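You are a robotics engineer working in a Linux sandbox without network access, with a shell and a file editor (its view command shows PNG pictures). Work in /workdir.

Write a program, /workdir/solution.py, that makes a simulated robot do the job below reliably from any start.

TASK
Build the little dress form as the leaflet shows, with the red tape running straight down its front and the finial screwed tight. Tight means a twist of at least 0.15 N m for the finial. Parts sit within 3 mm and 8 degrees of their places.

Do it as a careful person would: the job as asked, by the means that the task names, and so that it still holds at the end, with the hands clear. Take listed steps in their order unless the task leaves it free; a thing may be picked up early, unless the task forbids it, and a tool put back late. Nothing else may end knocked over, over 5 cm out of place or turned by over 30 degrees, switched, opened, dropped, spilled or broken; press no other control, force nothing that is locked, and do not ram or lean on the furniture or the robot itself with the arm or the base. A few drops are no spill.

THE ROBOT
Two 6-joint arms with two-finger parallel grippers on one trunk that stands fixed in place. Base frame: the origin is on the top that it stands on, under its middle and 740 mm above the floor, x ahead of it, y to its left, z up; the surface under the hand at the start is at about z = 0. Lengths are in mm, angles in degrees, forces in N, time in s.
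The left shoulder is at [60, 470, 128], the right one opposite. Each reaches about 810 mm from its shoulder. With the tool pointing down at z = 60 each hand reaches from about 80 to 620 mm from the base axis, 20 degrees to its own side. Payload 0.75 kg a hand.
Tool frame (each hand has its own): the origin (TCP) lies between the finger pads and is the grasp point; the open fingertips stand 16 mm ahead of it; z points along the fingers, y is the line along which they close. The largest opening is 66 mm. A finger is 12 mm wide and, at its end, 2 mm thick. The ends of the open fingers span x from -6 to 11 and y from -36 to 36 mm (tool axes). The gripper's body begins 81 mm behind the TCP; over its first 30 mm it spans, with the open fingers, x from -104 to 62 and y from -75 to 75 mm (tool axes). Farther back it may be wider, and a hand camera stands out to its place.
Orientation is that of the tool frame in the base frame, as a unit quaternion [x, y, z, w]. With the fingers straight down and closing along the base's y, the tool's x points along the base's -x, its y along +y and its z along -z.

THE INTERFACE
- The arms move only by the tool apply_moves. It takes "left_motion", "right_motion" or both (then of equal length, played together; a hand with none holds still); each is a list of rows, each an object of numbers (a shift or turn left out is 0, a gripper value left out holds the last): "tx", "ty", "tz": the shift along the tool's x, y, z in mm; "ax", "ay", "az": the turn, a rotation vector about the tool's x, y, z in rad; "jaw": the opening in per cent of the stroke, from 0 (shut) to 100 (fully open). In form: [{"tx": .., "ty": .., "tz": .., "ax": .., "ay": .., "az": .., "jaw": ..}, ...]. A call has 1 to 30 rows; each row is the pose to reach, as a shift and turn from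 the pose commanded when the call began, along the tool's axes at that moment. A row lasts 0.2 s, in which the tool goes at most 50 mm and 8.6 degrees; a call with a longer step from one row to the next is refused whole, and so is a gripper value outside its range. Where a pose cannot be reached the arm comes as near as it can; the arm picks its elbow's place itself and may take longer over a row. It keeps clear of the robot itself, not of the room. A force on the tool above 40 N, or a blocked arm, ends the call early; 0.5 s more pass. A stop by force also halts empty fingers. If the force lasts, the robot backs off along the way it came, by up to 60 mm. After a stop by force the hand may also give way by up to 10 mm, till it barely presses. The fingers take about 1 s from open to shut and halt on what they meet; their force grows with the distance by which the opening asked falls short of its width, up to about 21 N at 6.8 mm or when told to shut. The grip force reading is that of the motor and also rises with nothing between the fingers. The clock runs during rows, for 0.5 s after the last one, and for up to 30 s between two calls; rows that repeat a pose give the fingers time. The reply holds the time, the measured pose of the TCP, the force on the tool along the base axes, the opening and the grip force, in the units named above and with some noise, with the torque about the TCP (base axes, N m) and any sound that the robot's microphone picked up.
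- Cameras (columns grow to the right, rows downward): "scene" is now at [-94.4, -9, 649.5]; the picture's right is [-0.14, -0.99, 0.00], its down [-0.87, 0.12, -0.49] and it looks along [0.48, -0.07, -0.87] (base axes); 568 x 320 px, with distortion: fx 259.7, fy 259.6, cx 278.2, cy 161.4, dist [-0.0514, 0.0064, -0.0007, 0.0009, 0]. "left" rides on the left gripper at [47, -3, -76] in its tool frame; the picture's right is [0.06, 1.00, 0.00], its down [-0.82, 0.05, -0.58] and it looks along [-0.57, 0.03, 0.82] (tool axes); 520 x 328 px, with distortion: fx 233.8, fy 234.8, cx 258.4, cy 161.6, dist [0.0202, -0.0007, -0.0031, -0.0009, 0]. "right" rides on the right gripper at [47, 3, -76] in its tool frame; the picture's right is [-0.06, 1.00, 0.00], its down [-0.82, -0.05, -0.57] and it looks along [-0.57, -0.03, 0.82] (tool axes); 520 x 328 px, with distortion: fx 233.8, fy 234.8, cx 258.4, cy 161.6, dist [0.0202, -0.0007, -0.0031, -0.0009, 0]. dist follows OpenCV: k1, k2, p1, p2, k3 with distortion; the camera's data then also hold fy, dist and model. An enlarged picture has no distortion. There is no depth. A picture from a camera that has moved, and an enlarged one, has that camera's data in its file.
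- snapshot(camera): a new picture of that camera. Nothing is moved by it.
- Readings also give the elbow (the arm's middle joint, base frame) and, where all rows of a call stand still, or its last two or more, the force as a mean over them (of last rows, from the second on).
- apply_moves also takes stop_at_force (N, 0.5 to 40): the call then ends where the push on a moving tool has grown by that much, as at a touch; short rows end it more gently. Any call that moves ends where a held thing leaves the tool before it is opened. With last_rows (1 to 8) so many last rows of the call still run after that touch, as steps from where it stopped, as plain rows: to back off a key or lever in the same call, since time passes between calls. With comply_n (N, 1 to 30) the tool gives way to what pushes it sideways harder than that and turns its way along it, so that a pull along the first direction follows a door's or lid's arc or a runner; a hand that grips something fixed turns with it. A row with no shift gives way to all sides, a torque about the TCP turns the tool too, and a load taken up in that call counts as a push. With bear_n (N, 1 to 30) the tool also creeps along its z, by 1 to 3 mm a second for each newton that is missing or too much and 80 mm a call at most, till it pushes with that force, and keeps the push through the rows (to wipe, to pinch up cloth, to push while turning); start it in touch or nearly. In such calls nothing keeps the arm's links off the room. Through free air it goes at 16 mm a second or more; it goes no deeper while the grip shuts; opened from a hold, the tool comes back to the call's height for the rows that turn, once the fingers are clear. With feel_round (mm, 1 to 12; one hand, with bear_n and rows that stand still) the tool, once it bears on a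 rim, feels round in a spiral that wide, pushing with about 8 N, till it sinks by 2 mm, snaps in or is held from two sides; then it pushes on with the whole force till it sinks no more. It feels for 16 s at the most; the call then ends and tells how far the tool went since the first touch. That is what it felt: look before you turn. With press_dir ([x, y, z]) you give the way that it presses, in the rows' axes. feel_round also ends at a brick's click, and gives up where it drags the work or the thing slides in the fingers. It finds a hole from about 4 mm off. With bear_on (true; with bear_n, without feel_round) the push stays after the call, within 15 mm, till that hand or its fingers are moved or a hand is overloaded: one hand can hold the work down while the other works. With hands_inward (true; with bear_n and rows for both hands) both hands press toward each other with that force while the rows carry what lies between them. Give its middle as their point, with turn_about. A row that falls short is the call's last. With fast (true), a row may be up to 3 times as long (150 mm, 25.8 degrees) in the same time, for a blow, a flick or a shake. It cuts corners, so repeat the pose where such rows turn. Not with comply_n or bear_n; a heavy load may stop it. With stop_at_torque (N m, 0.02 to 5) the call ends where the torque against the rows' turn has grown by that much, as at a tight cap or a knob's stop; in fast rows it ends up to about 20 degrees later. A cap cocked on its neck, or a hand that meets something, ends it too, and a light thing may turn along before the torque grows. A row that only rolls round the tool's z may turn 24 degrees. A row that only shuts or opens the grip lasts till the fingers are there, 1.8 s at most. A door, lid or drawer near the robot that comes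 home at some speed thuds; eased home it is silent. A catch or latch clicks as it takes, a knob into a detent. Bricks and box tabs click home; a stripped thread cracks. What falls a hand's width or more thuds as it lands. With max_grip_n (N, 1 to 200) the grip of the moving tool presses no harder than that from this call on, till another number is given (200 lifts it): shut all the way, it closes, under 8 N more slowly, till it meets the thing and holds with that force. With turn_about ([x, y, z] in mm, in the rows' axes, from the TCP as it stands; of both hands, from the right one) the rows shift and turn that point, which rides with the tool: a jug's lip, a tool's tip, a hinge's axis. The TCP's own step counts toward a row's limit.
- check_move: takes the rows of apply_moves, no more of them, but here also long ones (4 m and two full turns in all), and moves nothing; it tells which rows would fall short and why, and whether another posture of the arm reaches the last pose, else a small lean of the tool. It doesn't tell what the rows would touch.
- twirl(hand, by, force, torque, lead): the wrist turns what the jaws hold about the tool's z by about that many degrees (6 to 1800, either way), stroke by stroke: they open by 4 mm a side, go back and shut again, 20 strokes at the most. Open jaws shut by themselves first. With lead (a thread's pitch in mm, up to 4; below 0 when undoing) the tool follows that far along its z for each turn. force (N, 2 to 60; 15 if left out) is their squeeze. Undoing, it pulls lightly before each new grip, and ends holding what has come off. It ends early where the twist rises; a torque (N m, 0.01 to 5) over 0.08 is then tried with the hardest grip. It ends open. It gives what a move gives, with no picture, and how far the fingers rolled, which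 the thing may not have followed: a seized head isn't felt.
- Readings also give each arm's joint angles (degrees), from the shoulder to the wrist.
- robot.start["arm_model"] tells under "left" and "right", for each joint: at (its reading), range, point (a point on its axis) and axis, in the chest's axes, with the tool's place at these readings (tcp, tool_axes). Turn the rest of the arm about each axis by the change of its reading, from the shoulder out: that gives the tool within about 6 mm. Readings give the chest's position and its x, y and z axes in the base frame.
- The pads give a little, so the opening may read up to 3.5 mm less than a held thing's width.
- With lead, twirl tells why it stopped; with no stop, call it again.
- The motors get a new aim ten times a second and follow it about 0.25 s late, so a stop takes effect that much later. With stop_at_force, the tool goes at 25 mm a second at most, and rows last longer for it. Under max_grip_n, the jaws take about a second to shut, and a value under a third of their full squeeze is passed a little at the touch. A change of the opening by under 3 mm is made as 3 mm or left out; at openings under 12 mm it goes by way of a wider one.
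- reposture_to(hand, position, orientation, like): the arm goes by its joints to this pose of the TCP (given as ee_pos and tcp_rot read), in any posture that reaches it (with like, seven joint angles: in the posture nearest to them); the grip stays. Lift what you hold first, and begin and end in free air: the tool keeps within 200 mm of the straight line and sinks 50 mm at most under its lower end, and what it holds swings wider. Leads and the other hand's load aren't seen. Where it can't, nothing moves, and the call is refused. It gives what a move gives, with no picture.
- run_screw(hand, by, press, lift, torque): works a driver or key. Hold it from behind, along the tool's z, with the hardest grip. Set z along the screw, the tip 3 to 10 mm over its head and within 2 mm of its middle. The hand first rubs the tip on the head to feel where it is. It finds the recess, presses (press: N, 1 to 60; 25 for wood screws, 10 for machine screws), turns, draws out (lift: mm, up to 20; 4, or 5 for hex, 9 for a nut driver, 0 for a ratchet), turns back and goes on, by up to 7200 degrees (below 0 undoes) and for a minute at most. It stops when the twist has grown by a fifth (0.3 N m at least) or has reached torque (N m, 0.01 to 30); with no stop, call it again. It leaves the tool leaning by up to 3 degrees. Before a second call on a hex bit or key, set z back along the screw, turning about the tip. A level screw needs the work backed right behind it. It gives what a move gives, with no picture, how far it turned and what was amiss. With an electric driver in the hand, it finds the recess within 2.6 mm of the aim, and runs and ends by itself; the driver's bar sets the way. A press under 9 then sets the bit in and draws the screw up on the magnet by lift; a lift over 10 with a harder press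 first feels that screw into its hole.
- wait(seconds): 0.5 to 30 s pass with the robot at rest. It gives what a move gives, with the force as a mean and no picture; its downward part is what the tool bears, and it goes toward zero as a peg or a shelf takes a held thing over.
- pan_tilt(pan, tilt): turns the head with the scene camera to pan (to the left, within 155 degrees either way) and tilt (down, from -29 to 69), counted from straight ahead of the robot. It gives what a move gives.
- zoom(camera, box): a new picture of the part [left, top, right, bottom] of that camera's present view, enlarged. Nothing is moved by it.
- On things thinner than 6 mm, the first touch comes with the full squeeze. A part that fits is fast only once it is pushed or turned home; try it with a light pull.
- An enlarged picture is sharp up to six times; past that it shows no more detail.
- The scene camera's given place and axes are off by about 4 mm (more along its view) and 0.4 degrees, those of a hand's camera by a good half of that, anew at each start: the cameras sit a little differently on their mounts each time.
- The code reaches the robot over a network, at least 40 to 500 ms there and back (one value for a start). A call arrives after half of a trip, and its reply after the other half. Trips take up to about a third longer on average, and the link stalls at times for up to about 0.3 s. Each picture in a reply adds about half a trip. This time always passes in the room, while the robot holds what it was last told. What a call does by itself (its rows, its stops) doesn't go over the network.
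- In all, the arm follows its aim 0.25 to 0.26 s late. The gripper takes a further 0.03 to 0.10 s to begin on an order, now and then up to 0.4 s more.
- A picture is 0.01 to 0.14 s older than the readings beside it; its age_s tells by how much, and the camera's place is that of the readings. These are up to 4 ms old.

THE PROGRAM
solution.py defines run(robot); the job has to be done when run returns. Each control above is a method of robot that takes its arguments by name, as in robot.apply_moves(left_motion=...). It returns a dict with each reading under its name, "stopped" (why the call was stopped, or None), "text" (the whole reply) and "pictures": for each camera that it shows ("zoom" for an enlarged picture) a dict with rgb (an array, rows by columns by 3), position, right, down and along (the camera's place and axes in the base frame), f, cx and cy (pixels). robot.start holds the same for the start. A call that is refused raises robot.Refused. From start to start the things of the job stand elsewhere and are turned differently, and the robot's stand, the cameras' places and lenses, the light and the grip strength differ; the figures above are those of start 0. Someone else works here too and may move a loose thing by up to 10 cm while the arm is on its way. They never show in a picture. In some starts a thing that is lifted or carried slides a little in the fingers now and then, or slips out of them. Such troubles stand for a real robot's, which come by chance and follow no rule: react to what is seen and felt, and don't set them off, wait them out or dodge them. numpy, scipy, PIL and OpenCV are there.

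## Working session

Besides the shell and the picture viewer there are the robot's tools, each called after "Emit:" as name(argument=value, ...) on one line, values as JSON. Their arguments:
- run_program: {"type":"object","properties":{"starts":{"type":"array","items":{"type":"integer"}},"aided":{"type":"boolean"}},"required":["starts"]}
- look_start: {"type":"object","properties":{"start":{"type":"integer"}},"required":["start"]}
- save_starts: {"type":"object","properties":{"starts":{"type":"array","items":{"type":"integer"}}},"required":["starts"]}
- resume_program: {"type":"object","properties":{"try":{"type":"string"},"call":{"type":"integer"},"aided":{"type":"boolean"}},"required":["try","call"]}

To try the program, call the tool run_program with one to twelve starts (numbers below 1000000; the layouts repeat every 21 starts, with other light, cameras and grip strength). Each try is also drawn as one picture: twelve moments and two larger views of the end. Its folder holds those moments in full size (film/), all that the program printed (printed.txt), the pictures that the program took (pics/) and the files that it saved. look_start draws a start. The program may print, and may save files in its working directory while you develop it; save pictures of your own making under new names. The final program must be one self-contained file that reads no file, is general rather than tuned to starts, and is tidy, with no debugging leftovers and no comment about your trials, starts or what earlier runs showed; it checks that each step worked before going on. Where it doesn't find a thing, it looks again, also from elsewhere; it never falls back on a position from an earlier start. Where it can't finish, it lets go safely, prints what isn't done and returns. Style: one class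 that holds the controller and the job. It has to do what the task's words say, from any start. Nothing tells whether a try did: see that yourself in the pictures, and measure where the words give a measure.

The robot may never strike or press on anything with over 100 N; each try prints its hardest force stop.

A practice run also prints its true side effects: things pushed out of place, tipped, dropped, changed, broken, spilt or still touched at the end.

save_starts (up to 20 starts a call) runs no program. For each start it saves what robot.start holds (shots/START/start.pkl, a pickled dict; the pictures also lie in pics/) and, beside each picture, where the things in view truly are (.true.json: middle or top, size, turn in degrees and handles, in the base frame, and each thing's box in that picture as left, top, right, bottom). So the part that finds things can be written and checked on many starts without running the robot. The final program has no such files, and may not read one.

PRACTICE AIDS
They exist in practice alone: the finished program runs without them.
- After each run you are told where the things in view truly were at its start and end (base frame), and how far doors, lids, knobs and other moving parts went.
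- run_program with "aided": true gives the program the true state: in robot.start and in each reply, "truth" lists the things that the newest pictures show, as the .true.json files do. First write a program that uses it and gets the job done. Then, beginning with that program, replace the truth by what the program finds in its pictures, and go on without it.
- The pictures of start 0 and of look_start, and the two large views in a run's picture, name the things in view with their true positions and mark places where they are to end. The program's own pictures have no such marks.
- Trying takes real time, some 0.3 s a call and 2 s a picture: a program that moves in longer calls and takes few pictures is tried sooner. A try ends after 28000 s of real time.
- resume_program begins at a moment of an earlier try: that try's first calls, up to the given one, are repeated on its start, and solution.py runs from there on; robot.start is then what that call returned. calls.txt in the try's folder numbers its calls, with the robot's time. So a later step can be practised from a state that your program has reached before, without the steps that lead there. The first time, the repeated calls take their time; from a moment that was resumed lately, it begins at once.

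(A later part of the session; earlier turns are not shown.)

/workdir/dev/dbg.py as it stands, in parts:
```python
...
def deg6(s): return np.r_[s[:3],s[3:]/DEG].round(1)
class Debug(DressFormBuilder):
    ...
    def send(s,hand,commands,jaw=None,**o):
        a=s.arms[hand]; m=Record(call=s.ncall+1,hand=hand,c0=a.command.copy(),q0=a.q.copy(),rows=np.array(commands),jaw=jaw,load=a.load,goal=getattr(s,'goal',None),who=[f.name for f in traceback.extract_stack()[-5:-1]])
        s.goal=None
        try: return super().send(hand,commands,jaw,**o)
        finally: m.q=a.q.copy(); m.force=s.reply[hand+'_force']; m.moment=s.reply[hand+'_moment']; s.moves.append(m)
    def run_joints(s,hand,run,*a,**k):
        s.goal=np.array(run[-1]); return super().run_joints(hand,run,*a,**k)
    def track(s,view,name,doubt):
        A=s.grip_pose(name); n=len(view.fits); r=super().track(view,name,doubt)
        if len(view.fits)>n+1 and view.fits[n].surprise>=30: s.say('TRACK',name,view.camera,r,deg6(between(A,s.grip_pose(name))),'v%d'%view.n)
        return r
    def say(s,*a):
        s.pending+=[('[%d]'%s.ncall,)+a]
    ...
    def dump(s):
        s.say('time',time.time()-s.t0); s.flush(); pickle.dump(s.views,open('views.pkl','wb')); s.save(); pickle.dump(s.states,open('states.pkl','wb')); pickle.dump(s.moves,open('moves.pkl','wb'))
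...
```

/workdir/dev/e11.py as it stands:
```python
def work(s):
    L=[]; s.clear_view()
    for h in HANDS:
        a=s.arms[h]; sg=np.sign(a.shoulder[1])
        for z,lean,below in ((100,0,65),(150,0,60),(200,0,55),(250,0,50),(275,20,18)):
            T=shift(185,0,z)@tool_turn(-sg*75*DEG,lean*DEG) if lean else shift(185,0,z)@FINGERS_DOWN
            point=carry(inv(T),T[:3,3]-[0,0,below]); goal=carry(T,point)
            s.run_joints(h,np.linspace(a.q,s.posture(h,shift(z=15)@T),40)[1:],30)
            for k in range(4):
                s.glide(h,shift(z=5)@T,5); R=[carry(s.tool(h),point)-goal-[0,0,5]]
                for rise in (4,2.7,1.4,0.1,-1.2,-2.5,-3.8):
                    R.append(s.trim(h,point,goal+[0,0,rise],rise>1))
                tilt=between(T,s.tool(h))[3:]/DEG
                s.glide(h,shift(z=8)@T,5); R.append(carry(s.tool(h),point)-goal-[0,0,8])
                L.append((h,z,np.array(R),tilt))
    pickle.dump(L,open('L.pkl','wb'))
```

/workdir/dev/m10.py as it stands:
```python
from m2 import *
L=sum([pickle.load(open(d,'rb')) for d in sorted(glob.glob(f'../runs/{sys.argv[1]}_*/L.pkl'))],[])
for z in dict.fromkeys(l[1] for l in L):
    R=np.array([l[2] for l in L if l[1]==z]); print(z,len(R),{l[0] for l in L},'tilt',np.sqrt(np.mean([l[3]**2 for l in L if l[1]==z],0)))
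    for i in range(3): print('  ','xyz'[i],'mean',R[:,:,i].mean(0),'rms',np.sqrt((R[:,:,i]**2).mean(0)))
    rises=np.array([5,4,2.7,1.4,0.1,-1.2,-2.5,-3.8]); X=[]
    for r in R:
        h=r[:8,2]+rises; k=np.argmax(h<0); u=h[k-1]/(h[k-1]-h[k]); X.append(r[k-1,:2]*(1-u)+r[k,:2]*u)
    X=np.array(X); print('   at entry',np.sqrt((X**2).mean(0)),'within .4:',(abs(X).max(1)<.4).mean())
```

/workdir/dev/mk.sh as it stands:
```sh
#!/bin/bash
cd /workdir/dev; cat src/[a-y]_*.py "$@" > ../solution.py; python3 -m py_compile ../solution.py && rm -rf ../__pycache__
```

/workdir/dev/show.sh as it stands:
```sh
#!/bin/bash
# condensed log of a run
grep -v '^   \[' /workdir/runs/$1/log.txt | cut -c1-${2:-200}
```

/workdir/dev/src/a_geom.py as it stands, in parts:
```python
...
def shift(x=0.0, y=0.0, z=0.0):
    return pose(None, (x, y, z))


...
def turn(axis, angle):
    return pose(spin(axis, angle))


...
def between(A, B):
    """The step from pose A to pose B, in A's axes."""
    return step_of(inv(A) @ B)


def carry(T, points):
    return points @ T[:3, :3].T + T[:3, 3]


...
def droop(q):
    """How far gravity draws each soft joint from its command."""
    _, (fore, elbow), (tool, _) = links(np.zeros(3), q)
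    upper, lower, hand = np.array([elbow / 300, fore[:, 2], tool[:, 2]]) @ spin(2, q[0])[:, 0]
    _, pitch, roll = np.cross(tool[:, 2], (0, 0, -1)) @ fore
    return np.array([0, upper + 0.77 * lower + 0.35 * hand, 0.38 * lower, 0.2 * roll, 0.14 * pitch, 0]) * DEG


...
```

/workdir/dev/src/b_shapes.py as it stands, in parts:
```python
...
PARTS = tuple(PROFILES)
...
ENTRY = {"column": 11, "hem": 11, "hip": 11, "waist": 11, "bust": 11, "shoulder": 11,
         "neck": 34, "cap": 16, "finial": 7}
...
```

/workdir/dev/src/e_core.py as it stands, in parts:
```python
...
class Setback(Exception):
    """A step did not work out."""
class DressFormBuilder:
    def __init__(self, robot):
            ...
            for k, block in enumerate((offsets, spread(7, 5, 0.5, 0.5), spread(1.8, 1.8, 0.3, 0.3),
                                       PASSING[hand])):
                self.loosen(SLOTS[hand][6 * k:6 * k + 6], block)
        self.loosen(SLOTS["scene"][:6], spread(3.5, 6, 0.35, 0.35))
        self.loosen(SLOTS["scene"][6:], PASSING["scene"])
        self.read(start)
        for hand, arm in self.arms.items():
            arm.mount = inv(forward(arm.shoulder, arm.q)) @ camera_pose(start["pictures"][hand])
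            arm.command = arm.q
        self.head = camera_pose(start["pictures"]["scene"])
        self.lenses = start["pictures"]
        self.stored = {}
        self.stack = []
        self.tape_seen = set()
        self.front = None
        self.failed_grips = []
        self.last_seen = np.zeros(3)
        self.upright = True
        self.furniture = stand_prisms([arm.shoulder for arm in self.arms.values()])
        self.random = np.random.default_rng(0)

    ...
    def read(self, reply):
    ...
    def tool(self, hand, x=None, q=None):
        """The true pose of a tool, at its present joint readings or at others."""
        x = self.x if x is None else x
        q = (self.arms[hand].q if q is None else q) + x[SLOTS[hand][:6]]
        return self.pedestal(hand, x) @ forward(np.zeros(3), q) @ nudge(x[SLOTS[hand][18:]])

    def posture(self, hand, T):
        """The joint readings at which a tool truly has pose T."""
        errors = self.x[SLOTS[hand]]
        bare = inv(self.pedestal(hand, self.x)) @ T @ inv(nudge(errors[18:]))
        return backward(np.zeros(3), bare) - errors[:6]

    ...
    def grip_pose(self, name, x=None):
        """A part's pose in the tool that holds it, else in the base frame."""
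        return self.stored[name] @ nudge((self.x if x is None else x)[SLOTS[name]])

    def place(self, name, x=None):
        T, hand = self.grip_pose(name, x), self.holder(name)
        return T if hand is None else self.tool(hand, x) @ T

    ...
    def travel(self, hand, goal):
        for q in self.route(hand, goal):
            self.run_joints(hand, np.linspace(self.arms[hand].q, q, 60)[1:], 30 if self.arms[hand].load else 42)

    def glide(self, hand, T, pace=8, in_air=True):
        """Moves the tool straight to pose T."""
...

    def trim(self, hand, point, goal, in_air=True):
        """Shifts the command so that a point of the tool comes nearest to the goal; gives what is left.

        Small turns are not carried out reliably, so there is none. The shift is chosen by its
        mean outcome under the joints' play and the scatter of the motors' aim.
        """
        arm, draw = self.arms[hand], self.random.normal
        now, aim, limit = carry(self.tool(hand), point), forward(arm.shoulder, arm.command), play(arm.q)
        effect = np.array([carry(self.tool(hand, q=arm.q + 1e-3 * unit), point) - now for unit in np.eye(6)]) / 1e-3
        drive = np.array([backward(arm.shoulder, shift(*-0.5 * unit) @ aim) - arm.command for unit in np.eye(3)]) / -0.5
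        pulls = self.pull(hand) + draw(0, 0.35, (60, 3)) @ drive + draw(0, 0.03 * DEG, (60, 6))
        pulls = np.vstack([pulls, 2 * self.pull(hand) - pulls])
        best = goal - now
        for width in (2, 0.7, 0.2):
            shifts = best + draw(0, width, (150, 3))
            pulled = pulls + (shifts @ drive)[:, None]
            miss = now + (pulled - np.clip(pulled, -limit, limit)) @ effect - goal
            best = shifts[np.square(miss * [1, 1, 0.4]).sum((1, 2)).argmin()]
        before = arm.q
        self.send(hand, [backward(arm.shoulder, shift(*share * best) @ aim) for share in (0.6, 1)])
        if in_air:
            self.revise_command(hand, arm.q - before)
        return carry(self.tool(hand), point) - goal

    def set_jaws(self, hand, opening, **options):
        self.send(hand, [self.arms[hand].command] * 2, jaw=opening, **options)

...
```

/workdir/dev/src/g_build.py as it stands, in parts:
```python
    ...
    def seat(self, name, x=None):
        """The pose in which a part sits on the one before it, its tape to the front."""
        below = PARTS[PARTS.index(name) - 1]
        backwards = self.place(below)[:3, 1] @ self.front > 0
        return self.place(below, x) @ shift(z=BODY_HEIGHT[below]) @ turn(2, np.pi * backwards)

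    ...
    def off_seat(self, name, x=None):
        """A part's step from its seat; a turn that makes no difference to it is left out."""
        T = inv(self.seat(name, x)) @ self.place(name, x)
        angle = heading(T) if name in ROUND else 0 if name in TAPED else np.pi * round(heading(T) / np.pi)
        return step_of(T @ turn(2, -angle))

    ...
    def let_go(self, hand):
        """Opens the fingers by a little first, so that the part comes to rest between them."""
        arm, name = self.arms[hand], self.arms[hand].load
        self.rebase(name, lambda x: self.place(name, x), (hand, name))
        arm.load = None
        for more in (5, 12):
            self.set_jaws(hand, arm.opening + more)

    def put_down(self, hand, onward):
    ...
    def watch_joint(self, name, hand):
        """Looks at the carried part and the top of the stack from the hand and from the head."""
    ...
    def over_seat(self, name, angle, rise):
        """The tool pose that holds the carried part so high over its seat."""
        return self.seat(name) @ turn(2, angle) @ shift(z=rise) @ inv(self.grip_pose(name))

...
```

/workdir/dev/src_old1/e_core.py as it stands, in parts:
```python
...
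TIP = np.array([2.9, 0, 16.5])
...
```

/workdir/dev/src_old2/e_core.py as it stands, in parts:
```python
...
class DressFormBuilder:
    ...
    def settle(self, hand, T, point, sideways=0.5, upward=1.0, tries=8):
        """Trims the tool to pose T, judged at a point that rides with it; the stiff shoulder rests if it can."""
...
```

```bash
cd /workdir/dev; cat src/g_build.py; cat state.py; cat lib.py
```

```text
    # -------------------------------------------------------------- the stack
    def seat(self, name, x=None):
        """The pose in which a part sits on the one before it, its tape to the front."""
        below = PARTS[PARTS.index(name) - 1]
        backwards = self.place(below)[:3, 1] @ self.front > 0
        return self.place(below, x) @ shift(z=BODY_HEIGHT[below]) @ turn(2, np.pi * backwards)

    def seat_turns(self, name):
        return np.arange(24 if name in ROUND else 1 if name in TAPED else 2) * (15 if name in ROUND else 180) * DEG

    def off_seat(self, name, x=None):
        """A part's step from its seat; a turn that makes no difference to it is left out."""
        T = inv(self.seat(name, x)) @ self.place(name, x)
        angle = heading(T) if name in ROUND else 0 if name in TAPED else np.pi * round(heading(T) / np.pi)
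        return step_of(T @ turn(2, -angle))

    def count_stack(self):
        """Adds to the stack the parts that are seen to sit on it."""
        for name in PARTS[len(self.stack):]:
            if name not in self.stored or self.holder(name):
                return
            if name != "foot":
                off = self.off_seat(name)
                high = ENTRY[name] + 1 if name == "finial" else 3
                if norm(off[:2]) > 3 or not -3 < off[2] < high or norm(off[3:]) > 7 * DEG:
                    return
                if name != "finial":
                    self.learn(lambda x: self.off_seat(name, x), (name, self.stack[-1]), spread(0.5, 0.15, 0.2, 3))
            self.stack.append(name)

    def in_the_way(self):
        """The highest part that lies on the stack without belonging there, if any."""
        axis = self.place("foot")[:2, 3]
        found = [name for name in self.stored if name not in self.stack and not self.holder(name)
                 and norm(self.middle(name)[:2] - axis) < 45]
        return max(found, key=lambda name: self.middle(name)[2], default=None)

    # -------------------------------------------------------------- planning a grip
    def fits(self, hand, poses, prisms, opening):
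        """The least room round the arm at these tool poses; -inf if one is out of reach."""
        run = np.array([self.posture(hand, T) for T in poses])
        if not all(within_limits(q, 2 * DEG) for q in run):
            return -np.inf
        return self.room(hand, run, prisms, opening, table=15).min()

    def pick_options(self, name, T):
        """The grips that an arm can take on a part at pose T, the best first."""
        prisms, found = self.things(but=(name,)), []
        for grip in grips(name, upright(T)):
            tool = T @ grip.tool
            if tool[2, 2] > -0.45 or abs(tool[2, 1]) > 0.5:
                continue
            poses = tool, tool @ shift(z=-25), tool @ shift(z=-60), shift(z=25) @ tool
            for hand in HANDS:
                for opening in (66, min(grip.width + 14, 66)):
                    corners = TIP + [(x, y, 0) for x in (-5, 5) for y in (-opening / 2 - 2, opening / 2 + 2)]
                    room = self.fits(hand, poses, prisms, opening)
                    if room > -4 and carry(tool, corners)[:, 2].min() > 0.7:
                        q = self.posture(hand, tool)
                        cost = grip.cost + 10 * np.exp(-room / 6) + (opening < 66) + 2 * abs(tool[2, 1])
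                        cost += sum(4 * np.exp(-norm(q - tried) / 0.4) for tried in self.failed_grips)
                        found.append(Record(cost=cost, hand=hand, grip=grip.tool, kind=grip.kind, opening=opening))
                    if room > 8 or room == -np.inf:
                        break
        return sorted(found, key=lambda option: option.cost)

    def seat_plan(self, name, hand, grip):
        """How well a hand with this grip sets the part on the stack, and the turn it gives the part."""
        prisms, seat, best = self.things(but=(name, self.stack[-1])), self.seat(name), (np.inf, 0)
        for angle in self.seat_turns(name):
            T = seat @ turn(2, angle) @ grip
            q = self.posture(hand, shift(z=ENTRY[name] + 8) @ T)
            cost = abs(q[5]) / (120 * DEG) + 4 * np.exp(-(q[2] - LOWEST[2]) / (12 * DEG))
            if cost < best[0]:
                room = self.fits(hand, (T, shift(z=ENTRY[name] + 12) @ T), prisms, 50)
                best = min(best, (cost + 10 * np.exp(-room / 5) if room > 0 else np.inf, angle))
        return best

    def direct_grip(self, name, T, seat_costs):
        """The best grip that takes a part from pose T straight to its seat, or None."""
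        best = None
        for option in self.pick_options(name, T):
            if best and option.cost > best.cost:
                break
            key = option.hand, option.kind
            if key not in seat_costs:
                seat_costs[key] = self.seat_plan(name, option.hand, option.grip)[0]
            option.cost += seat_costs[key]
            if option.cost < (best.cost if best else 12):
                best = option
        return best

    def table_poses(self, name, hand, grip):
        """Poses on free spots of the table to which a hand can bring a part, as upright as may be."""
        prisms, foot = self.things(but=(name,)), self.place("foot")[:3, 3]
        spots = np.array([(x, y, 20, 0) for x in range(80, 281, 25) for y in range(-300, 301, 30)], float)
        merit = np.minimum(gaps(spots, prisms), 85) - 0.1 * norm(spots[:, :3] - foot, axis=1)
        spots = spots[np.argsort(-merit)][:40]
        spots = spots[gaps(spots, prisms) > SOLIDS[name][0].high[0] + 10]
        points = np.vstack([solid.points[::5] for solid in SOLIDS[name]])
        found = []
        for tilt in np.arange(0, 101, 10) * DEG:
            part = grip @ turn(1, -np.sign(grip[2, 0]) * tilt) @ inv(grip)
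            part = shift(*-carry(part, middle_of(name)) * [1, 1, 0]) @ part
            part = shift(z=-carry(part, points)[:, 2].min()) @ part
            if (carry(part @ grip, HAND_BALLS[:, :3])[:, 2] - HAND_BALLS[:, 3]).min() < 8:
                continue
            for x, y, _, _ in spots:
                for angle in self.random.uniform(-np.pi, np.pi, 6):
                    T = shift(x, y) @ turn(2, angle) @ part
                    poses = T @ grip, shift(z=25) @ T @ grip, T @ grip @ shift(z=-40)
                    if self.fits(hand, poses, prisms, 66) > 12:
                        found.append(T)
                        break
            if found:
                break
        return found

    def choose_grip(self, name, onward):
        T = self.place(name)
        option = self.direct_grip(name, T, {}) if onward and upright(T) else None
        if option:
            return option
        for option in self.pick_options(name, T)[:8]:
            if self.table_poses(name, option.hand, option.grip):
                return option
        raise Setback(f"no hand can take the {name}")

    # -------------------------------------------------------------- picking up and letting go
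    def attach(self, name, hand):
        self.rebase(name, lambda x: inv(self.tool(hand, x)) @ self.place(name, x), (hand, name))
        self.arms[hand].load = name

    def pick(self, name, option):
        hand, grip = option.hand, option.grip
        self.park(other_hand(hand))
        self.failed_grips.append(self.posture(hand, self.place(name) @ grip))
        self.travel(hand, self.posture(hand, self.place(name) @ grip @ shift(z=-60)))
        if abs(self.arms[hand].opening - option.opening) > 3:
            self.set_jaws(hand, option.opening)
        if not self.accepts(hand, [self.posture(hand, self.place(name) @ grip)]):
            raise Setback(f"the arm does not reach the {name}")
        for back in (22, 3, 0):
            if not self.track(self.take(hand), name, LOOSE):
                raise Setback(f"the {name} is not where it was")
            if back:
                self.glide(hand, self.place(name) @ grip @ shift(z=-back), 12)
        self.settle(hand, self.place(name) @ grip, TIP, 0.8, 1.0)
        self.set_jaws(hand, 0)
        self.taken_upright = upright(self.place(name))
        self.attach(name, hand)
        self.loosen(SLOTS[name], spread(1.0, 0.7, 1.5, 2))
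        self.glide(hand, shift(z=25) @ self.tool(hand), 8)
        self.check_load(hand)
        self.failed_grips.clear()

    def check_load(self, hand, view=None):
        name = self.arms[hand].load
        self.loosen(SLOTS[name], spread(0.2, 0.3, 0.3, 0.3))
        if self.arms[hand].opening < 2 or not self.track(view or self.take(hand), name, 2 * LOOSE):
            raise Setback(f"the {name} is not in the hand")

    def let_go(self, hand):
        """Opens the fingers by a little first, so that the part comes to rest between them."""
        arm, name = self.arms[hand], self.arms[hand].load
        self.rebase(name, lambda x: self.place(name, x), (hand, name))
        arm.load = None
        for more in (5, 12):
            self.set_jaws(hand, arm.opening + more)

    def put_down(self, hand, onward):
        name = self.arms[hand].load
        grip, seat_costs, best = inv(self.grip_pose(name)), {}, (np.inf, None)
        for T in self.table_poses(name, hand, grip)[:20]:
            direct = self.direct_grip(name, T, seat_costs) if onward and self.taken_upright else None
            best = min(best, (direct.cost if direct else 99, T @ grip), key=lambda entry: entry[0])
            if best[0] < 2.5:
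                break
        T = best[1]
        if T is None:
            raise Setback(f"there is no room to put the {name} down")
        self.travel(hand, self.posture(hand, shift(z=25) @ T))
        self.check_load(hand)
        lowest = min(carry(self.place(name), solid.points)[:, 2].min() for solid in SOLIDS[name])
        T = shift(z=-lowest) @ self.tool(hand)
        for rise in (4, -1.5):
            self.glide(hand, shift(z=rise) @ T, 5, in_air=rise > 0)
        self.let_go(hand)
        self.set_jaws(hand, 66)
        self.glide(hand, self.tool(hand) @ shift(z=-40), 12)
        self.loosen(SLOTS[name], spread(1, 1, 1.5, 2))
        if not (self.taken_upright and self.track(self.take(hand), name, LOOSE)):
            self.last_seen = self.middle(name)
            self.forget(name)

    # -------------------------------------------------------------- setting on the stack
    def watch_joint(self, name, hand):
        """Looks at the carried part and the top of the stack from the hand and from the head."""
        view = self.take(hand)
        self.check_load(hand, view)
        seen = [self.measure(view, other) for other in self.stack[::-1]]
        view = self.close_up(self.seat(name)[:3, 3] + [0, 0, 8], 110)
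        self.measure(view, name)
        seen += [self.track(view, other, spread(1, 0.2, 0.5, 2)) for other in self.stack[:-3:-1]]
        if not any(seen):
            raise Setback("the stack is not where it was")

    def over_seat(self, name, angle, rise):
        """The tool pose that holds the carried part so high over its seat."""
        return self.seat(name) @ turn(2, angle) @ shift(z=rise) @ inv(self.grip_pose(name))

    def set_on(self, name, hand, angle):
        entry = ENTRY[name]
        self.travel(hand, self.posture(hand, self.over_seat(name, angle, entry + 14)))
        self.watch_joint(name, hand)
        for attempt in range(8):
            self.glide(hand, self.over_seat(name, angle, entry + 4), 5)
            self.watch_joint(name, hand)
            point = self.grip_pose(name)[:3, 3]
            aside = shift(*0.6 * (attempt > 1) * spin(2, 2.4 * attempt)[0])
            ok = self.settle(hand, aside @ self.over_seat(name, angle, entry + 2), point, 0.3, 1.2)
            self.say("over", ok, deg6(self.off_seat(name)), self.reply[hand + "_force"])
            self.glide(hand, aside @ self.over_seat(name, angle, entry - 4), 2, in_air=False)
            self.say("in", deg6(self.off_seat(name)), self.reply[hand + "_force"])
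            if self.off_seat(name)[2] < entry - 2:
                break
            self.glide(hand, self.over_seat(name, angle, entry + 8), 5)
        else:
            raise Setback(f"the {name} does not go on")
        for rise in (max(entry - 16, 2), 2, -1.5, -3.5)[entry < 19:]:
            if self.off_seat(name)[2] > 0.5:
                self.glide(hand, self.over_seat(name, angle, rise), 3, in_air=False)
                self.say("down", rise, deg6(self.off_seat(name)), self.reply[hand + "_force"], self.told(name))
        self.let_go(hand)
        self.glide(hand, shift(z=14) @ self.tool(hand), 8)
        self.set_jaws(hand, 66)
        self.loosen(SLOTS[name], spread(0.7, 1, 1, 1.5))
        for other in self.stack[1:]:
            self.loosen(SLOTS[other], spread(0.2, 0.02, 0.05, 0.7))
        found = self.track(self.take(hand), name, LOOSE)
        self.say("set", found, deg6(self.off_seat(name)), self.est(name), self.told(name))
        self.count_stack()
        if not found or name not in self.stack:
            raise Setback(f"the {name} does not sit right")

    # -------------------------------------------------------------- the steps in their order
    def advance(self):
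        """Brings the next part one step nearer to its seat."""
        wanted = PARTS[len(self.stack)]
        name = next((arm.load for arm in self.arms.values() if arm.load), None) or self.in_the_way() or wanted
        onward = name == wanted
        if not self.holder(name):
            if onward and name in TAPED and upright(self.place(name)):
                self.find_tape(name)
            option = self.choose_grip(name, onward)
            self.say("grip", name, option.hand, round(option.cost, 1), option.opening, round(np.degrees(np.arccos(-option.grip[2, 2]))))
            self.pick(name, option)
            self.say("held", deg6(between(inv(option.grip), self.grip_pose(name))), self.arms[option.hand].opening)
        hand = self.holder(name)
        cost, angle = self.seat_plan(name, hand, inv(self.grip_pose(name)))
        if onward and self.taken_upright and np.isfinite(cost) and not self.in_the_way():
            self.set_on(name, hand, angle)
        else:
            self.put_down(hand, onward)

    def withdraw(self, hand):
        """Lifts a hand from whatever it is at; a part that it has lost is taken as missing."""
        arm = self.arms[hand]
        if arm.load:
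            try:
                self.check_load(hand)
            except Setback:
                name, self.last_seen = arm.load, self.middle(arm.load)
                arm.load = None
                self.forget(name)
        if not arm.load and arm.opening < 60:
            self.set_jaws(hand, arm.opening + 12)
        for rise in () if self.is_parked(hand) else (45, 30, 15):
            if within_limits(self.posture(hand, shift(z=rise) @ self.tool(hand))):
                self.glide(hand, shift(z=rise) @ self.tool(hand), 8)
                break
        if not arm.load and arm.opening < 60:
            self.set_jaws(hand, 66)

    def recover(self, thoroughly):
        """Gets the hands clear and finds out how things stand; a part still held may be kept."""
        for hand in sorted(HANDS, key=self.is_parked):
            self.withdraw(hand)
            if self.arms[hand].load:
                if not thoroughly:
                    return
                self.put_down(hand, False)
            self.park(hand)
        self.review()

    def build(self):
        self.clear_view()
        self.find_front()
        self.go_on()

    def go_on(self, last=len(PARTS) - 1):
        setbacks = 0
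        for _ in range(40):
            try:
                if setbacks:
                    self.recover(setbacks > 1)
                self.survey(hands_first=len(self.failed_grips) % 3 == 2)
                for hand in HANDS:
                    if len(self.arms[hand].used) < 7:
                        self.calibrate(hand)
                if len(self.stack) >= last:
                    return
                self.advance()
                setbacks = 0
            except Setback as setback:
                setbacks += 1
                self.say("SETBACK", setback)
                if setbacks > 5:
                    raise
"""state.py RUN CALL -> st.py holding that saved state"""
import pickle,sys
S=pickle.load(open(f'/workdir/runs/{sys.argv[1]}/states.pkl','rb'))
if len(sys.argv)<3: print(list(S))
else: open('/workdir/dev/st.py','w').write('STATE=%r\n'%S[int(sys.argv[2])])
import glob,pickle,time,sys,os
exec(''.join(open(f).read() for f in sorted(glob.glob('/workdir/dev/src/[a-y]_*.py')))+open('/workdir/dev/dbg.py').read())
def tpose(truth,name):
    t=truth.get(TRUE_NAME[name])
    return t and shift(t['centre'][0],t['centre'][1],0)@turn(2,t.get('yaw',-90)*DEG)@shift(0,OY.get(name,0),0)
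```

```bash
cd /workdir/dev; python3 - <<'E'
s=open('e11.py').read()
s=s.replace("    pickle.dump(L,open('L.pkl','wb'))","        pickle.dump(L,open('L.pkl','wb')); s.run_joints(h,np.linspace(a.q,a.parked,40)[1:],30)")
open('e11.py','w').write(s)
E
cat e11.py; ./mk.sh dbg.py e11.py; cat smoke.py
```

```text
def work(s):
    L=[]; s.clear_view()
    for h in HANDS:
        a=s.arms[h]; sg=np.sign(a.shoulder[1])
        for z,lean,below in ((100,0,65),(150,0,60),(200,0,55),(250,0,50),(275,20,18)):
            T=shift(185,0,z)@tool_turn(-sg*75*DEG,lean*DEG) if lean else shift(185,0,z)@FINGERS_DOWN
            point=carry(inv(T),T[:3,3]-[0,0,below]); goal=carry(T,point)
            s.run_joints(h,np.linspace(a.q,s.posture(h,shift(z=15)@T),40)[1:],30)
            for k in range(4):
                s.glide(h,shift(z=5)@T,5); R=[carry(s.tool(h),point)-goal-[0,0,5]]
                for rise in (4,2.7,1.4,0.1,-1.2,-2.5,-3.8):
                    R.append(s.trim(h,point,goal+[0,0,rise],rise>1))
                tilt=between(T,s.tool(h))[3:]/DEG
                s.glide(h,shift(z=8)@T,5); R.append(carry(s.tool(h),point)-goal-[0,0,8])
                L.append((h,z,np.array(R),tilt))
        pickle.dump(L,open('L.pkl','wb')); s.run_joints(h,np.linspace(a.q,a.parked,40)[1:],30)
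"""stand-in for the robot (play model, still pictures): catches plain errors"""
import pickle,sys,os,json,glob,numpy as np,cv2,runpy
from scipy.spatial.transform import Rotation as Rot
st=int(sys.argv[1]); S=pickle.load(open(f'/workdir/shots/{st}/start.pkl','rb'))
G=runpy.run_path('/workdir/solution.py'); globals().update({k:G[k] for k in 'forward backward nudge between droop play pose quaternion_matrix DEG norm ROW_KEYS'.split()})
tr=[]
for f in glob.glob(f'/workdir/shots/{st}/pics/*.true.json'): tr+=json.load(open(f)).get('things',[])
S['truth']=tr; rng=np.random.default_rng(st)
class R:
    start=S; Refused=KeyError
    def __init__(s):
        s.r=dict(S); s.sh={}; s.q={}; s.c={}; s.aim={}
        for h in('left','right'):
            s.sh[h]=np.add(S['chest position'],S['arm_model'][h]['point'][1]); s.q[h]=backward(s.sh[h],pose(quaternion_matrix(S[h+'_tcp_rot']),S[h+'_ee_pos']))
            s.c[h]=forward(s.sh[h],s.q[h]-droop(s.q[h])); s.aim[h]=s.c[h].copy()
    def apply_moves(s,**k):
        for h in('left','right'):
            c0=s.c[h]
            for w in k.get(h+'_motion',[]):
                c=c0@nudge(np.array([w.get(x,0) for x in ROW_KEYS])); d=between(s.c[h],c); assert norm(d[:3])<50 and norm(d[3:])<8.6*DEG,d; s.c[h]=c
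                n=c@nudge(rng.normal(0,[.3]*3+[.13*DEG]*3)); d=between(s.aim[h],n)
                if norm(d[:3])>.8: s.aim[h][:3,3]=n[:3,3]
                if norm(d[3:])>.5*DEG: s.aim[h]=n
                a=backward(s.sh[h],s.aim[h])
                for _ in range(2): q=s.q[h]; g=droop(a); s.q[h]=np.clip(q,a+g-play(a),a+g+play(a))
                T=forward(s.sh[h],s.q[h]); s.r[h+'_ee_pos']=T[:3,3].round(1); s.r[h+'_tcp_rot']=Rot.from_matrix(T[:3,:3]).as_quat().round(3)
        return dict(s.r)
    def pan_tilt(s,**k): return dict(s.r)
    def check_move(s,**k): return {'text':''}
    def wait(s,**k): return dict(s.r)
    def snapshot(s,camera): return {'pictures':{camera:S['pictures'][camera]}}
    def zoom(s,camera,box): return {'pictures':{'zoom':S['pictures'][camera]}}
d=f'/workdir/runs/sim_start{st}'; os.makedirs(d,exist_ok=True); os.chdir(d)
G['run'](R())
```

Emit:
run_program(starts=[3,0], aided=true)

```text
start 3: the program ran to its end; ended at 549 s after 376 calls; force stops 0; side effects: none; picture: runs/034_start3/film.png
truly, at the start (base frame, mm): turned column middle [247.0, 211.0, 32.0], turned -164.0 degrees; hem plate middle [3.0, -173.0, 14.0], turned 78.0 degrees; hip section middle [345.0, -90.0, 30.0], turned 148.0 degrees; waist section middle [138.0, -238.0, 26.0], turned 137.0 degrees; bust section middle [124.0, 134.0, 25.0], turned -21.0 degrees; shoulder section middle [351.0, -385.0, 33.0], turned 94.0 degrees; neck piece middle [73.0, -327.0, 9.0], turned -179.0 degrees; neck cap middle [341.0, 68.0, 5.0], turned 111.0 degrees; finial middle [61.0, 289.0, 15.0], turned -166.0 degrees; leaflet middle [498.0, 201.0, 133.0], turned -85.0 degrees; iron foot middle [180.0, -50.0, 17.0], turned -90.0 degrees
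truly, at the end (base frame, mm): turned column middle [247.0, 211.0, 32.0], turned -164.0 degrees; hem plate middle [3.0, -173.0, 14.0], turned 78.0 degrees; hip section middle [345.0, -90.0, 30.0], turned 148.0 degrees; waist section middle [138.0, -238.0, 26.0], turned 137.0 degrees; bust section middle [124.0, 134.0, 25.0], turned -21.0 degrees; shoulder section middle [351.0, -385.0, 33.0], turned 94.0 degrees; neck piece middle [73.0, -327.0, 9.0], turned -179.0 degrees; neck cap middle [341.0, 68.0, 5.0], turned 111.0 degrees; finial middle [61.0, 289.0, 15.0], turned -166.0 degrees; leaflet middle [498.0, 201.0, 133.0], turned -85.0 degrees

start 0: the program ran to its end; ended at 546 s after 376 calls; force stops 0; side effects: none; picture: runs/034_start0/film.png
truly, at the start (base frame, mm): turned column middle [98.0, 118.0, 32.0], turned 6.0 degrees; hem plate middle [25.0, -260.0, 14.0], turned 99.0 degrees; hip section middle [240.0, 124.0, 30.0], turned 7.0 degrees; waist section middle [247.0, -175.0, 26.0], turned 16.0 degrees; bust section middle [216.0, 306.0, 25.0], turned -85.0 degrees; shoulder section middle [116.0, -304.0, 33.0], turned -76.0 degrees; neck piece middle [21.0, -84.0, 9.0], turned -30.0 degrees; neck cap middle [41.0, 171.0, 5.0], turned 60.0 degrees; finial middle [103.0, 314.0, 15.0], turned 65.0 degrees; iron foot middle [180.0, 0.0, 17.0], turned -90.0 degrees; leaflet middle [483.0, 284.0, 133.0], turned -93.0 degrees
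truly, at the end (base frame, mm): turned column middle [98.0, 118.0, 32.0], turned 6.0 degrees; hem plate middle [25.0, -260.0, 14.0], turned 99.0 degrees; hip section middle [240.0, 124.0, 30.0], turned 7.0 degrees; waist section middle [247.0, -175.0, 26.0], turned 16.0 degrees; bust section middle [216.0, 306.0, 25.0], turned -85.0 degrees; shoulder section middle [116.0, -304.0, 33.0], turned -76.0 degrees; neck piece middle [21.0, -84.0, 9.0], turned -30.0 degrees; neck cap middle [41.0, 171.0, 5.0], turned 60.0 degrees; finial middle [103.0, 314.0, 15.0], turned 65.0 degrees; leaflet middle [483.0, 284.0, 133.0], turned -93.0 degrees
```

```bash
cd /workdir/dev; python3 m10.py 034; cat m2.py; ./show.sh 034_start3 | tail -3
```

```text
100 16 {'left', 'right'} tilt [0.77 0.24 0.33]
   x mean [-0.12 -0.02  0.15  0.08 -0.03 -0.02  0.02  0.09  0.07] rms [0.83 0.72 0.54 0.35 0.4  0.47 0.46 0.5  0.82]
   y mean [-0.25 -0.1  -0.    0.05  0.12  0.18 -0.16  0.1  -0.16] rms [1.21 0.7  0.46 0.46 0.73 0.82 0.77 0.78 1.02]
   z mean [-0.21  0.35  0.21  0.52 -0.12 -0.06  0.25  0.72  1.11] rms [2.22 0.97 0.65 0.94 0.81 0.8  0.89 0.84 2.19]
   at entry [0.35 0.56] within .4: 0.3125
150 16 {'left', 'right'} tilt [0.63 0.21 0.25]
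   x mean [-0.15  0.02  0.01  0.06 -0.17 -0.12 -0.07 -0.26  0.14] rms [0.72 0.44 0.34 0.4  0.45 0.52 0.59 0.62 0.83]
   y mean [-0.06 -0.02  0.02 -0.12  0.03 -0.16 -0.02  0.03  0.01] rms [0.83 0.64 0.33 0.34 0.52 0.59 0.46 0.54 0.62]
   z mean [-0.56  0.28  0.1   0.07 -0.01  0.15  0.45  0.4   0.74] rms [2.54 0.96 0.6  0.63 0.72 0.95 0.98 0.75 1.83]
   at entry [0.43 0.42] within .4: 0.625
200 16 {'left', 'right'} tilt [0.33 0.17 0.23]
   x mean [-0.16 -0.16  0.11  0.12 -0.16 -0.03 -0.07 -0.1  -0.46] rms [0.89 0.61 0.38 0.36 0.36 0.29 0.38 0.42 0.86]
   y mean [ 0.24  0.01 -0.1  -0.   -0.18 -0.1  -0.05  0.16 -0.08] rms [0.59 0.41 0.45 0.34 0.43 0.51 0.26 0.39 0.53]
   z mean [-0.04  0.09  0.36  0.24 -0.1  -0.08 -0.1  -0.11 -0.92] rms [0.87 0.87 0.66 0.71 0.81 0.81 0.97 0.68 1.4 ]
   at entry [0.32 0.36] within .4: 0.625
250 16 {'left', 'right'} tilt [0.37 0.19 0.24]
   x mean [ 0.01 -0.12  0.06 -0.07  0.06  0.12  0.13  0.06  0.2 ] rms [0.6  0.58 0.55 0.37 0.33 0.34 0.32 0.33 0.76]
   y mean [-0.1   0.03  0.07  0.01 -0.12 -0.03 -0.19 -0.22 -0.11] rms [0.73 0.42 0.44 0.36 0.29 0.36 0.55 0.43 0.75]
   z mean [ 0.37  0.82  0.32  0.15  0.44  0.56  0.5   0.38 -0.53] rms [2.3  1.17 0.89 0.77 1.03 1.07 1.37 1.03 1.57]
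   at entry [0.32 0.52] within .4: 0.75
275 16 {'left', 'right'} tilt [0.17 0.32 0.3 ]
   x mean [-0.41 -0.13  0.11  0.24 -0.14 -0.27 -0.14 -0.03 -0.02] rms [0.88 0.61 0.37 0.4  0.45 0.46 0.43 0.38 0.53]
   y mean [ 0.04  0.02 -0.11 -0.02  0.03 -0.09 -0.18 -0.07 -0.01] rms [0.51 0.4  0.28 0.34 0.31 0.38 0.38 0.29 0.55]
   z mean [ 0.52  0.21  0.53  0.88  0.29  0.17  0.03  0.06 -0.86] rms [1.47 0.69 0.77 1.09 0.73 0.69 0.66 1.   1.79]
   at entry [0.38 0.28] within .4: 0.625
from lib import *
def jac(q):
    T=forward(np.zeros(3),q); J=[]
    for u in np.eye(6):
        B=forward(np.zeros(3),q+1e-5*u); J.append(np.r_[(B[:3,3]-T[:3,3])/1000,step_of(B@inv(T))[3:]]/1e-5 if 0 else np.r_[(B[:3,3]-T[:3,3])/1000/1e-5,(lambda W:[W[2,1],W[0,2],W[1,0]])((B[:3,:3]@T[:3,:3].T)/1e-5)])
    return np.array(J)
def plot(panels,cols,w=330,h=260):
    ims=[]
    for title,x,y,c in panels:
        im=np.full((h,w,3),255,np.uint8); x0,x1=np.percentile(x,[1,99]); y0,y1=np.percentile(y,[1,99]); 
        X=lambda v:int(15+(v-x0)/(x1-x0+1e-9)*(w-30)); Y=lambda v:int(h-15-(v-y0)/(y1-y0+1e-9)*(h-45))
        cv2.line(im,(X(0),0),(X(0),h),(200,200,200)); cv2.line(im,(0,Y(0)),(w,Y(0)),(200,200,200))
        for a,b,k in zip(x,y,c): cv2.circle(im,(X(a),Y(b)),2,[(200,0,0),(0,0,220),(0,150,0),(0,0,0)][k],-1)
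        cv2.putText(im,'%s x%.2f..%.2f y%.2f..%.2f'%(title,x0,x1,y0,y1),(3,14),0,0.42,(0,0,0)); cv2.rectangle(im,(0,0),(w-1,h-1),(0,0,0)); ims.append(im)
    from mont import mont; mont(ims,cols,'/workdir/pics/t.png')
if __name__=='__main__':
    P=[]
    for r,h in (('026_start3','left'),('026_start3','right'),('026_start0','right')):
        M=[m for m in pickle.load(open(f'../runs/{r}/moves.pkl','rb')) if m.hand==h]
        tau=np.array([-jac(m.q)@np.r_[m.force,m.moment] for m in M]); L=np.array([m.rows[-1]-m.q for m in M])/DEG
        for j in range(5): P.append((h[0]+str(j),L[:,j],tau[:,j],[int(len(m.rows)==1) for m in M]))
    plot(P,5)
[376] time 239.94753074645996
```

```bash
cd /workdir/dev; python3 - <<'E'
import re
p='src/e_core.py'; s=open(p).read()
s=s.replace("""            arm.command = arm.q
        self.head""","""            arm.command = arm.q - droop(arm.q)
        self.head""")
s=s.replace("        self.upright = True\n","        self.taken_upright = True\n")
s=s.replace('''    def set_jaws(self''','''    def lower(self, hand, point, T, rises, clear):
        """Steps a point of the tool down the z axis of pose T until it is held up; gives its height.

        Above the clear height it touches nothing.
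        """
        for rise in rises:
            lag = self.trim(hand, point, (T @ shift(z=rise))[:3, 3], rise > clear)[2]
            if rise < clear and lag > 3.2:
                break
        return rise + lag

    def relax(self, hand):
        """Takes the pull out of the joints, so that the arm stays put when it lets go."""
        q = self.arms[hand].q
        self.send(hand, [q - droop(q)])

    def set_jaws(self''')
open(p,'w').write(s)
p='src/g_build.py'; s=open(p).read()
s=s.replace("kind=grip.kind, opening=opening))","kind=grip.kind,\n                                            width=grip.width, opening=opening))")
s=s.replace("for back in (22, 3, 0):","for back in (22, 5, 0):")
s=s.replace("""        self.settle(hand, self.place(name) @ grip, TIP, 0.8, 1.0)
""","""        self.set_jaws(hand, min(option.width + 14, 66))
        self.lower(hand, TIP, shift(*carry(self.place(name) @ grip, TIP)), (3, 1.4, 0), 1)
        self.say("at", deg6(between(self.place(name) @ grip @ shift(*TIP), self.tool(hand) @ shift(*TIP))))
""")
a=s.index("    def set_on("); b=s.index("        self.let_go(hand)\n        self.glide(hand, shift(z=14)")
s=s[:a]+'''    def enter(self, name, hand, angle):
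        """Dips the carried part onto its tenon or rod, a little farther aside each time, until it goes on."""
        entry = ENTRY[name]
        self.travel(hand, self.posture(hand, self.over_seat(name, angle, entry + 14)))
        self.watch_joint(name, hand)
        for attempt in range(20):
            self.glide(hand, self.over_seat(name, angle, entry + 5), 5)
            if attempt % 2 == 0:
                self.watch_joint(name, hand)
            aim = self.seat(name) @ turn(2, 2.4 * attempt) @ shift(0.35 * np.sqrt(max(attempt - 2, 0)))
            rises = entry + np.arange(4, -6, -1.3)
            height = self.lower(hand, self.grip_pose(name)[:3, 3], aim, rises, entry + 1)
            self.say("peck", attempt, round(height - entry, 1), deg6(self.off_seat(name)), self.reply[hand + "_force"])
            if height < entry - 2.5:
                return True
            self.glide(hand, self.over_seat(name, angle, entry + 10), 5)
        return False

    def set_on(self, name, hand, angle):
        if not self.enter(name, hand, angle):
            self.put_down(hand, True)
            raise Setback(f"the {name} does not go on")
        x, y, height = self.off_seat(name)[:3]
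        rises = np.append(np.arange(height - 2.5, 0, -3), (-1.5, -3.5))
        self.lower(hand, self.grip_pose(name)[:3, 3], self.seat(name) @ shift(x / 2, y / 2), rises, np.inf)
        self.say("down", deg6(self.off_seat(name)), self.reply[hand + "_force"])
        self.relax(hand)
'''+s[b:]
open(p,'w').write(s)
E
cat e10.py; python3 - <<'E'
s=open('/workdir/dev/dbg.py').read()
if 'def trim' not in s:
    s=s.replace("    def track(s","""    def trim(s,hand,point,goal,in_air=True):
        r=super().trim(hand,point,goal,in_air); n=s.arms[hand].load
        s.moves[-1].trim=Record(miss=r,in_air=in_air,name=n,off=s.off_seat(n) if n and PARTS.index(n)==len(s.stack) else None); return r
    def track(s""")
open('/workdir/dev/dbg.py','w').write(s)
E
./mk.sh dbg.py e10.py
```

```text
def work(s):
    s.build()
```

Emit:
run_program(starts=[3,0], aided=true)

```text
start 3: the program ran to its end; ended at 671 s after 477 calls; force stops 0; side effects: none; picture: runs/035_start3/film.png
truly, at the start (base frame, mm): turned column middle [247.0, 211.0, 32.0], turned -164.0 degrees; hem plate middle [3.0, -173.0, 14.0], turned 78.0 degrees; hip section middle [345.0, -90.0, 30.0], turned 148.0 degrees; waist section middle [138.0, -238.0, 26.0], turned 137.0 degrees; bust section middle [124.0, 134.0, 25.0], turned -21.0 degrees; shoulder section middle [351.0, -385.0, 33.0], turned 94.0 degrees; neck piece middle [73.0, -327.0, 9.0], turned -179.0 degrees; neck cap middle [341.0, 68.0, 5.0], turned 111.0 degrees; finial middle [61.0, 289.0, 15.0], turned -166.0 degrees; leaflet middle [498.0, 201.0, 133.0], turned -85.0 degrees; iron foot middle [180.0, -50.0, 17.0], turned -90.0 degrees
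truly, at the end (base frame, mm): turned column middle [180.0, -50.0, 54.0], turned -91.0 degrees; hem plate middle [180.0, -49.0, 88.0], turned 89.0 degrees; hip section middle [182.0, -50.0, 120.0], turned -92.0 degrees; waist section middle [181.0, -49.0, 164.0], turned -93.0 degrees; bust section middle [178.0, -49.0, 202.0], turned -94.0 degrees; shoulder section middle [180.0, -49.0, 249.0], turned -94.0 degrees; neck piece middle [180.0, -49.0, 256.0], turned 45.0 degrees; neck cap middle [180.0, -48.0, 269.0], turned 78.0 degrees; finial middle [61.0, 289.0, 15.0], turned -166.0 degrees; iron foot middle [180.0, -50.0, 17.0], turned -90.0 degrees; leaflet middle [498.0, 201.0, 133.0], turned -85.0 degrees

start 0: the program ran to its end; ended at 608 s after 426 calls; force stops 0; side effects: none; picture: runs/035_start0/film.png
truly, at the start (base frame, mm): turned column middle [98.0, 118.0, 32.0], turned 6.0 degrees; hem plate middle [25.0, -260.0, 14.0], turned 99.0 degrees; hip section middle [240.0, 124.0, 30.0], turned 7.0 degrees; waist section middle [247.0, -175.0, 26.0], turned 16.0 degrees; bust section middle [216.0, 306.0, 25.0], turned -85.0 degrees; shoulder section middle [116.0, -304.0, 33.0], turned -76.0 degrees; neck piece middle [21.0, -84.0, 9.0], turned -30.0 degrees; neck cap middle [41.0, 171.0, 5.0], turned 60.0 degrees; finial middle [103.0, 314.0, 15.0], turned 65.0 degrees; iron foot middle [180.0, 0.0, 17.0], turned -90.0 degrees; leaflet middle [483.0, 284.0, 133.0], turned -93.0 degrees
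truly, at the end (base frame, mm): turned column middle [180.0, 0.0, 54.0], turned 91.0 degrees; hem plate middle [180.0, 0.0, 88.0], turned 91.0 degrees; hip section middle [182.0, 0.0, 120.0], turned -89.0 degrees; waist section middle [181.0, 0.0, 164.0], turned -89.0 degrees; bust section middle [178.0, 0.0, 202.0], turned -88.0 degrees; shoulder section middle [180.0, 0.0, 249.0], turned -89.0 degrees; neck piece middle [181.0, 0.0, 256.0], turned -27.0 degrees; neck cap middle [181.0, -1.0, 269.0], turned -178.0 degrees; finial middle [103.0, 314.0, 15.0], turned 65.0 degrees; iron foot middle [180.0, 0.0, 17.0], turned -90.0 degrees
```

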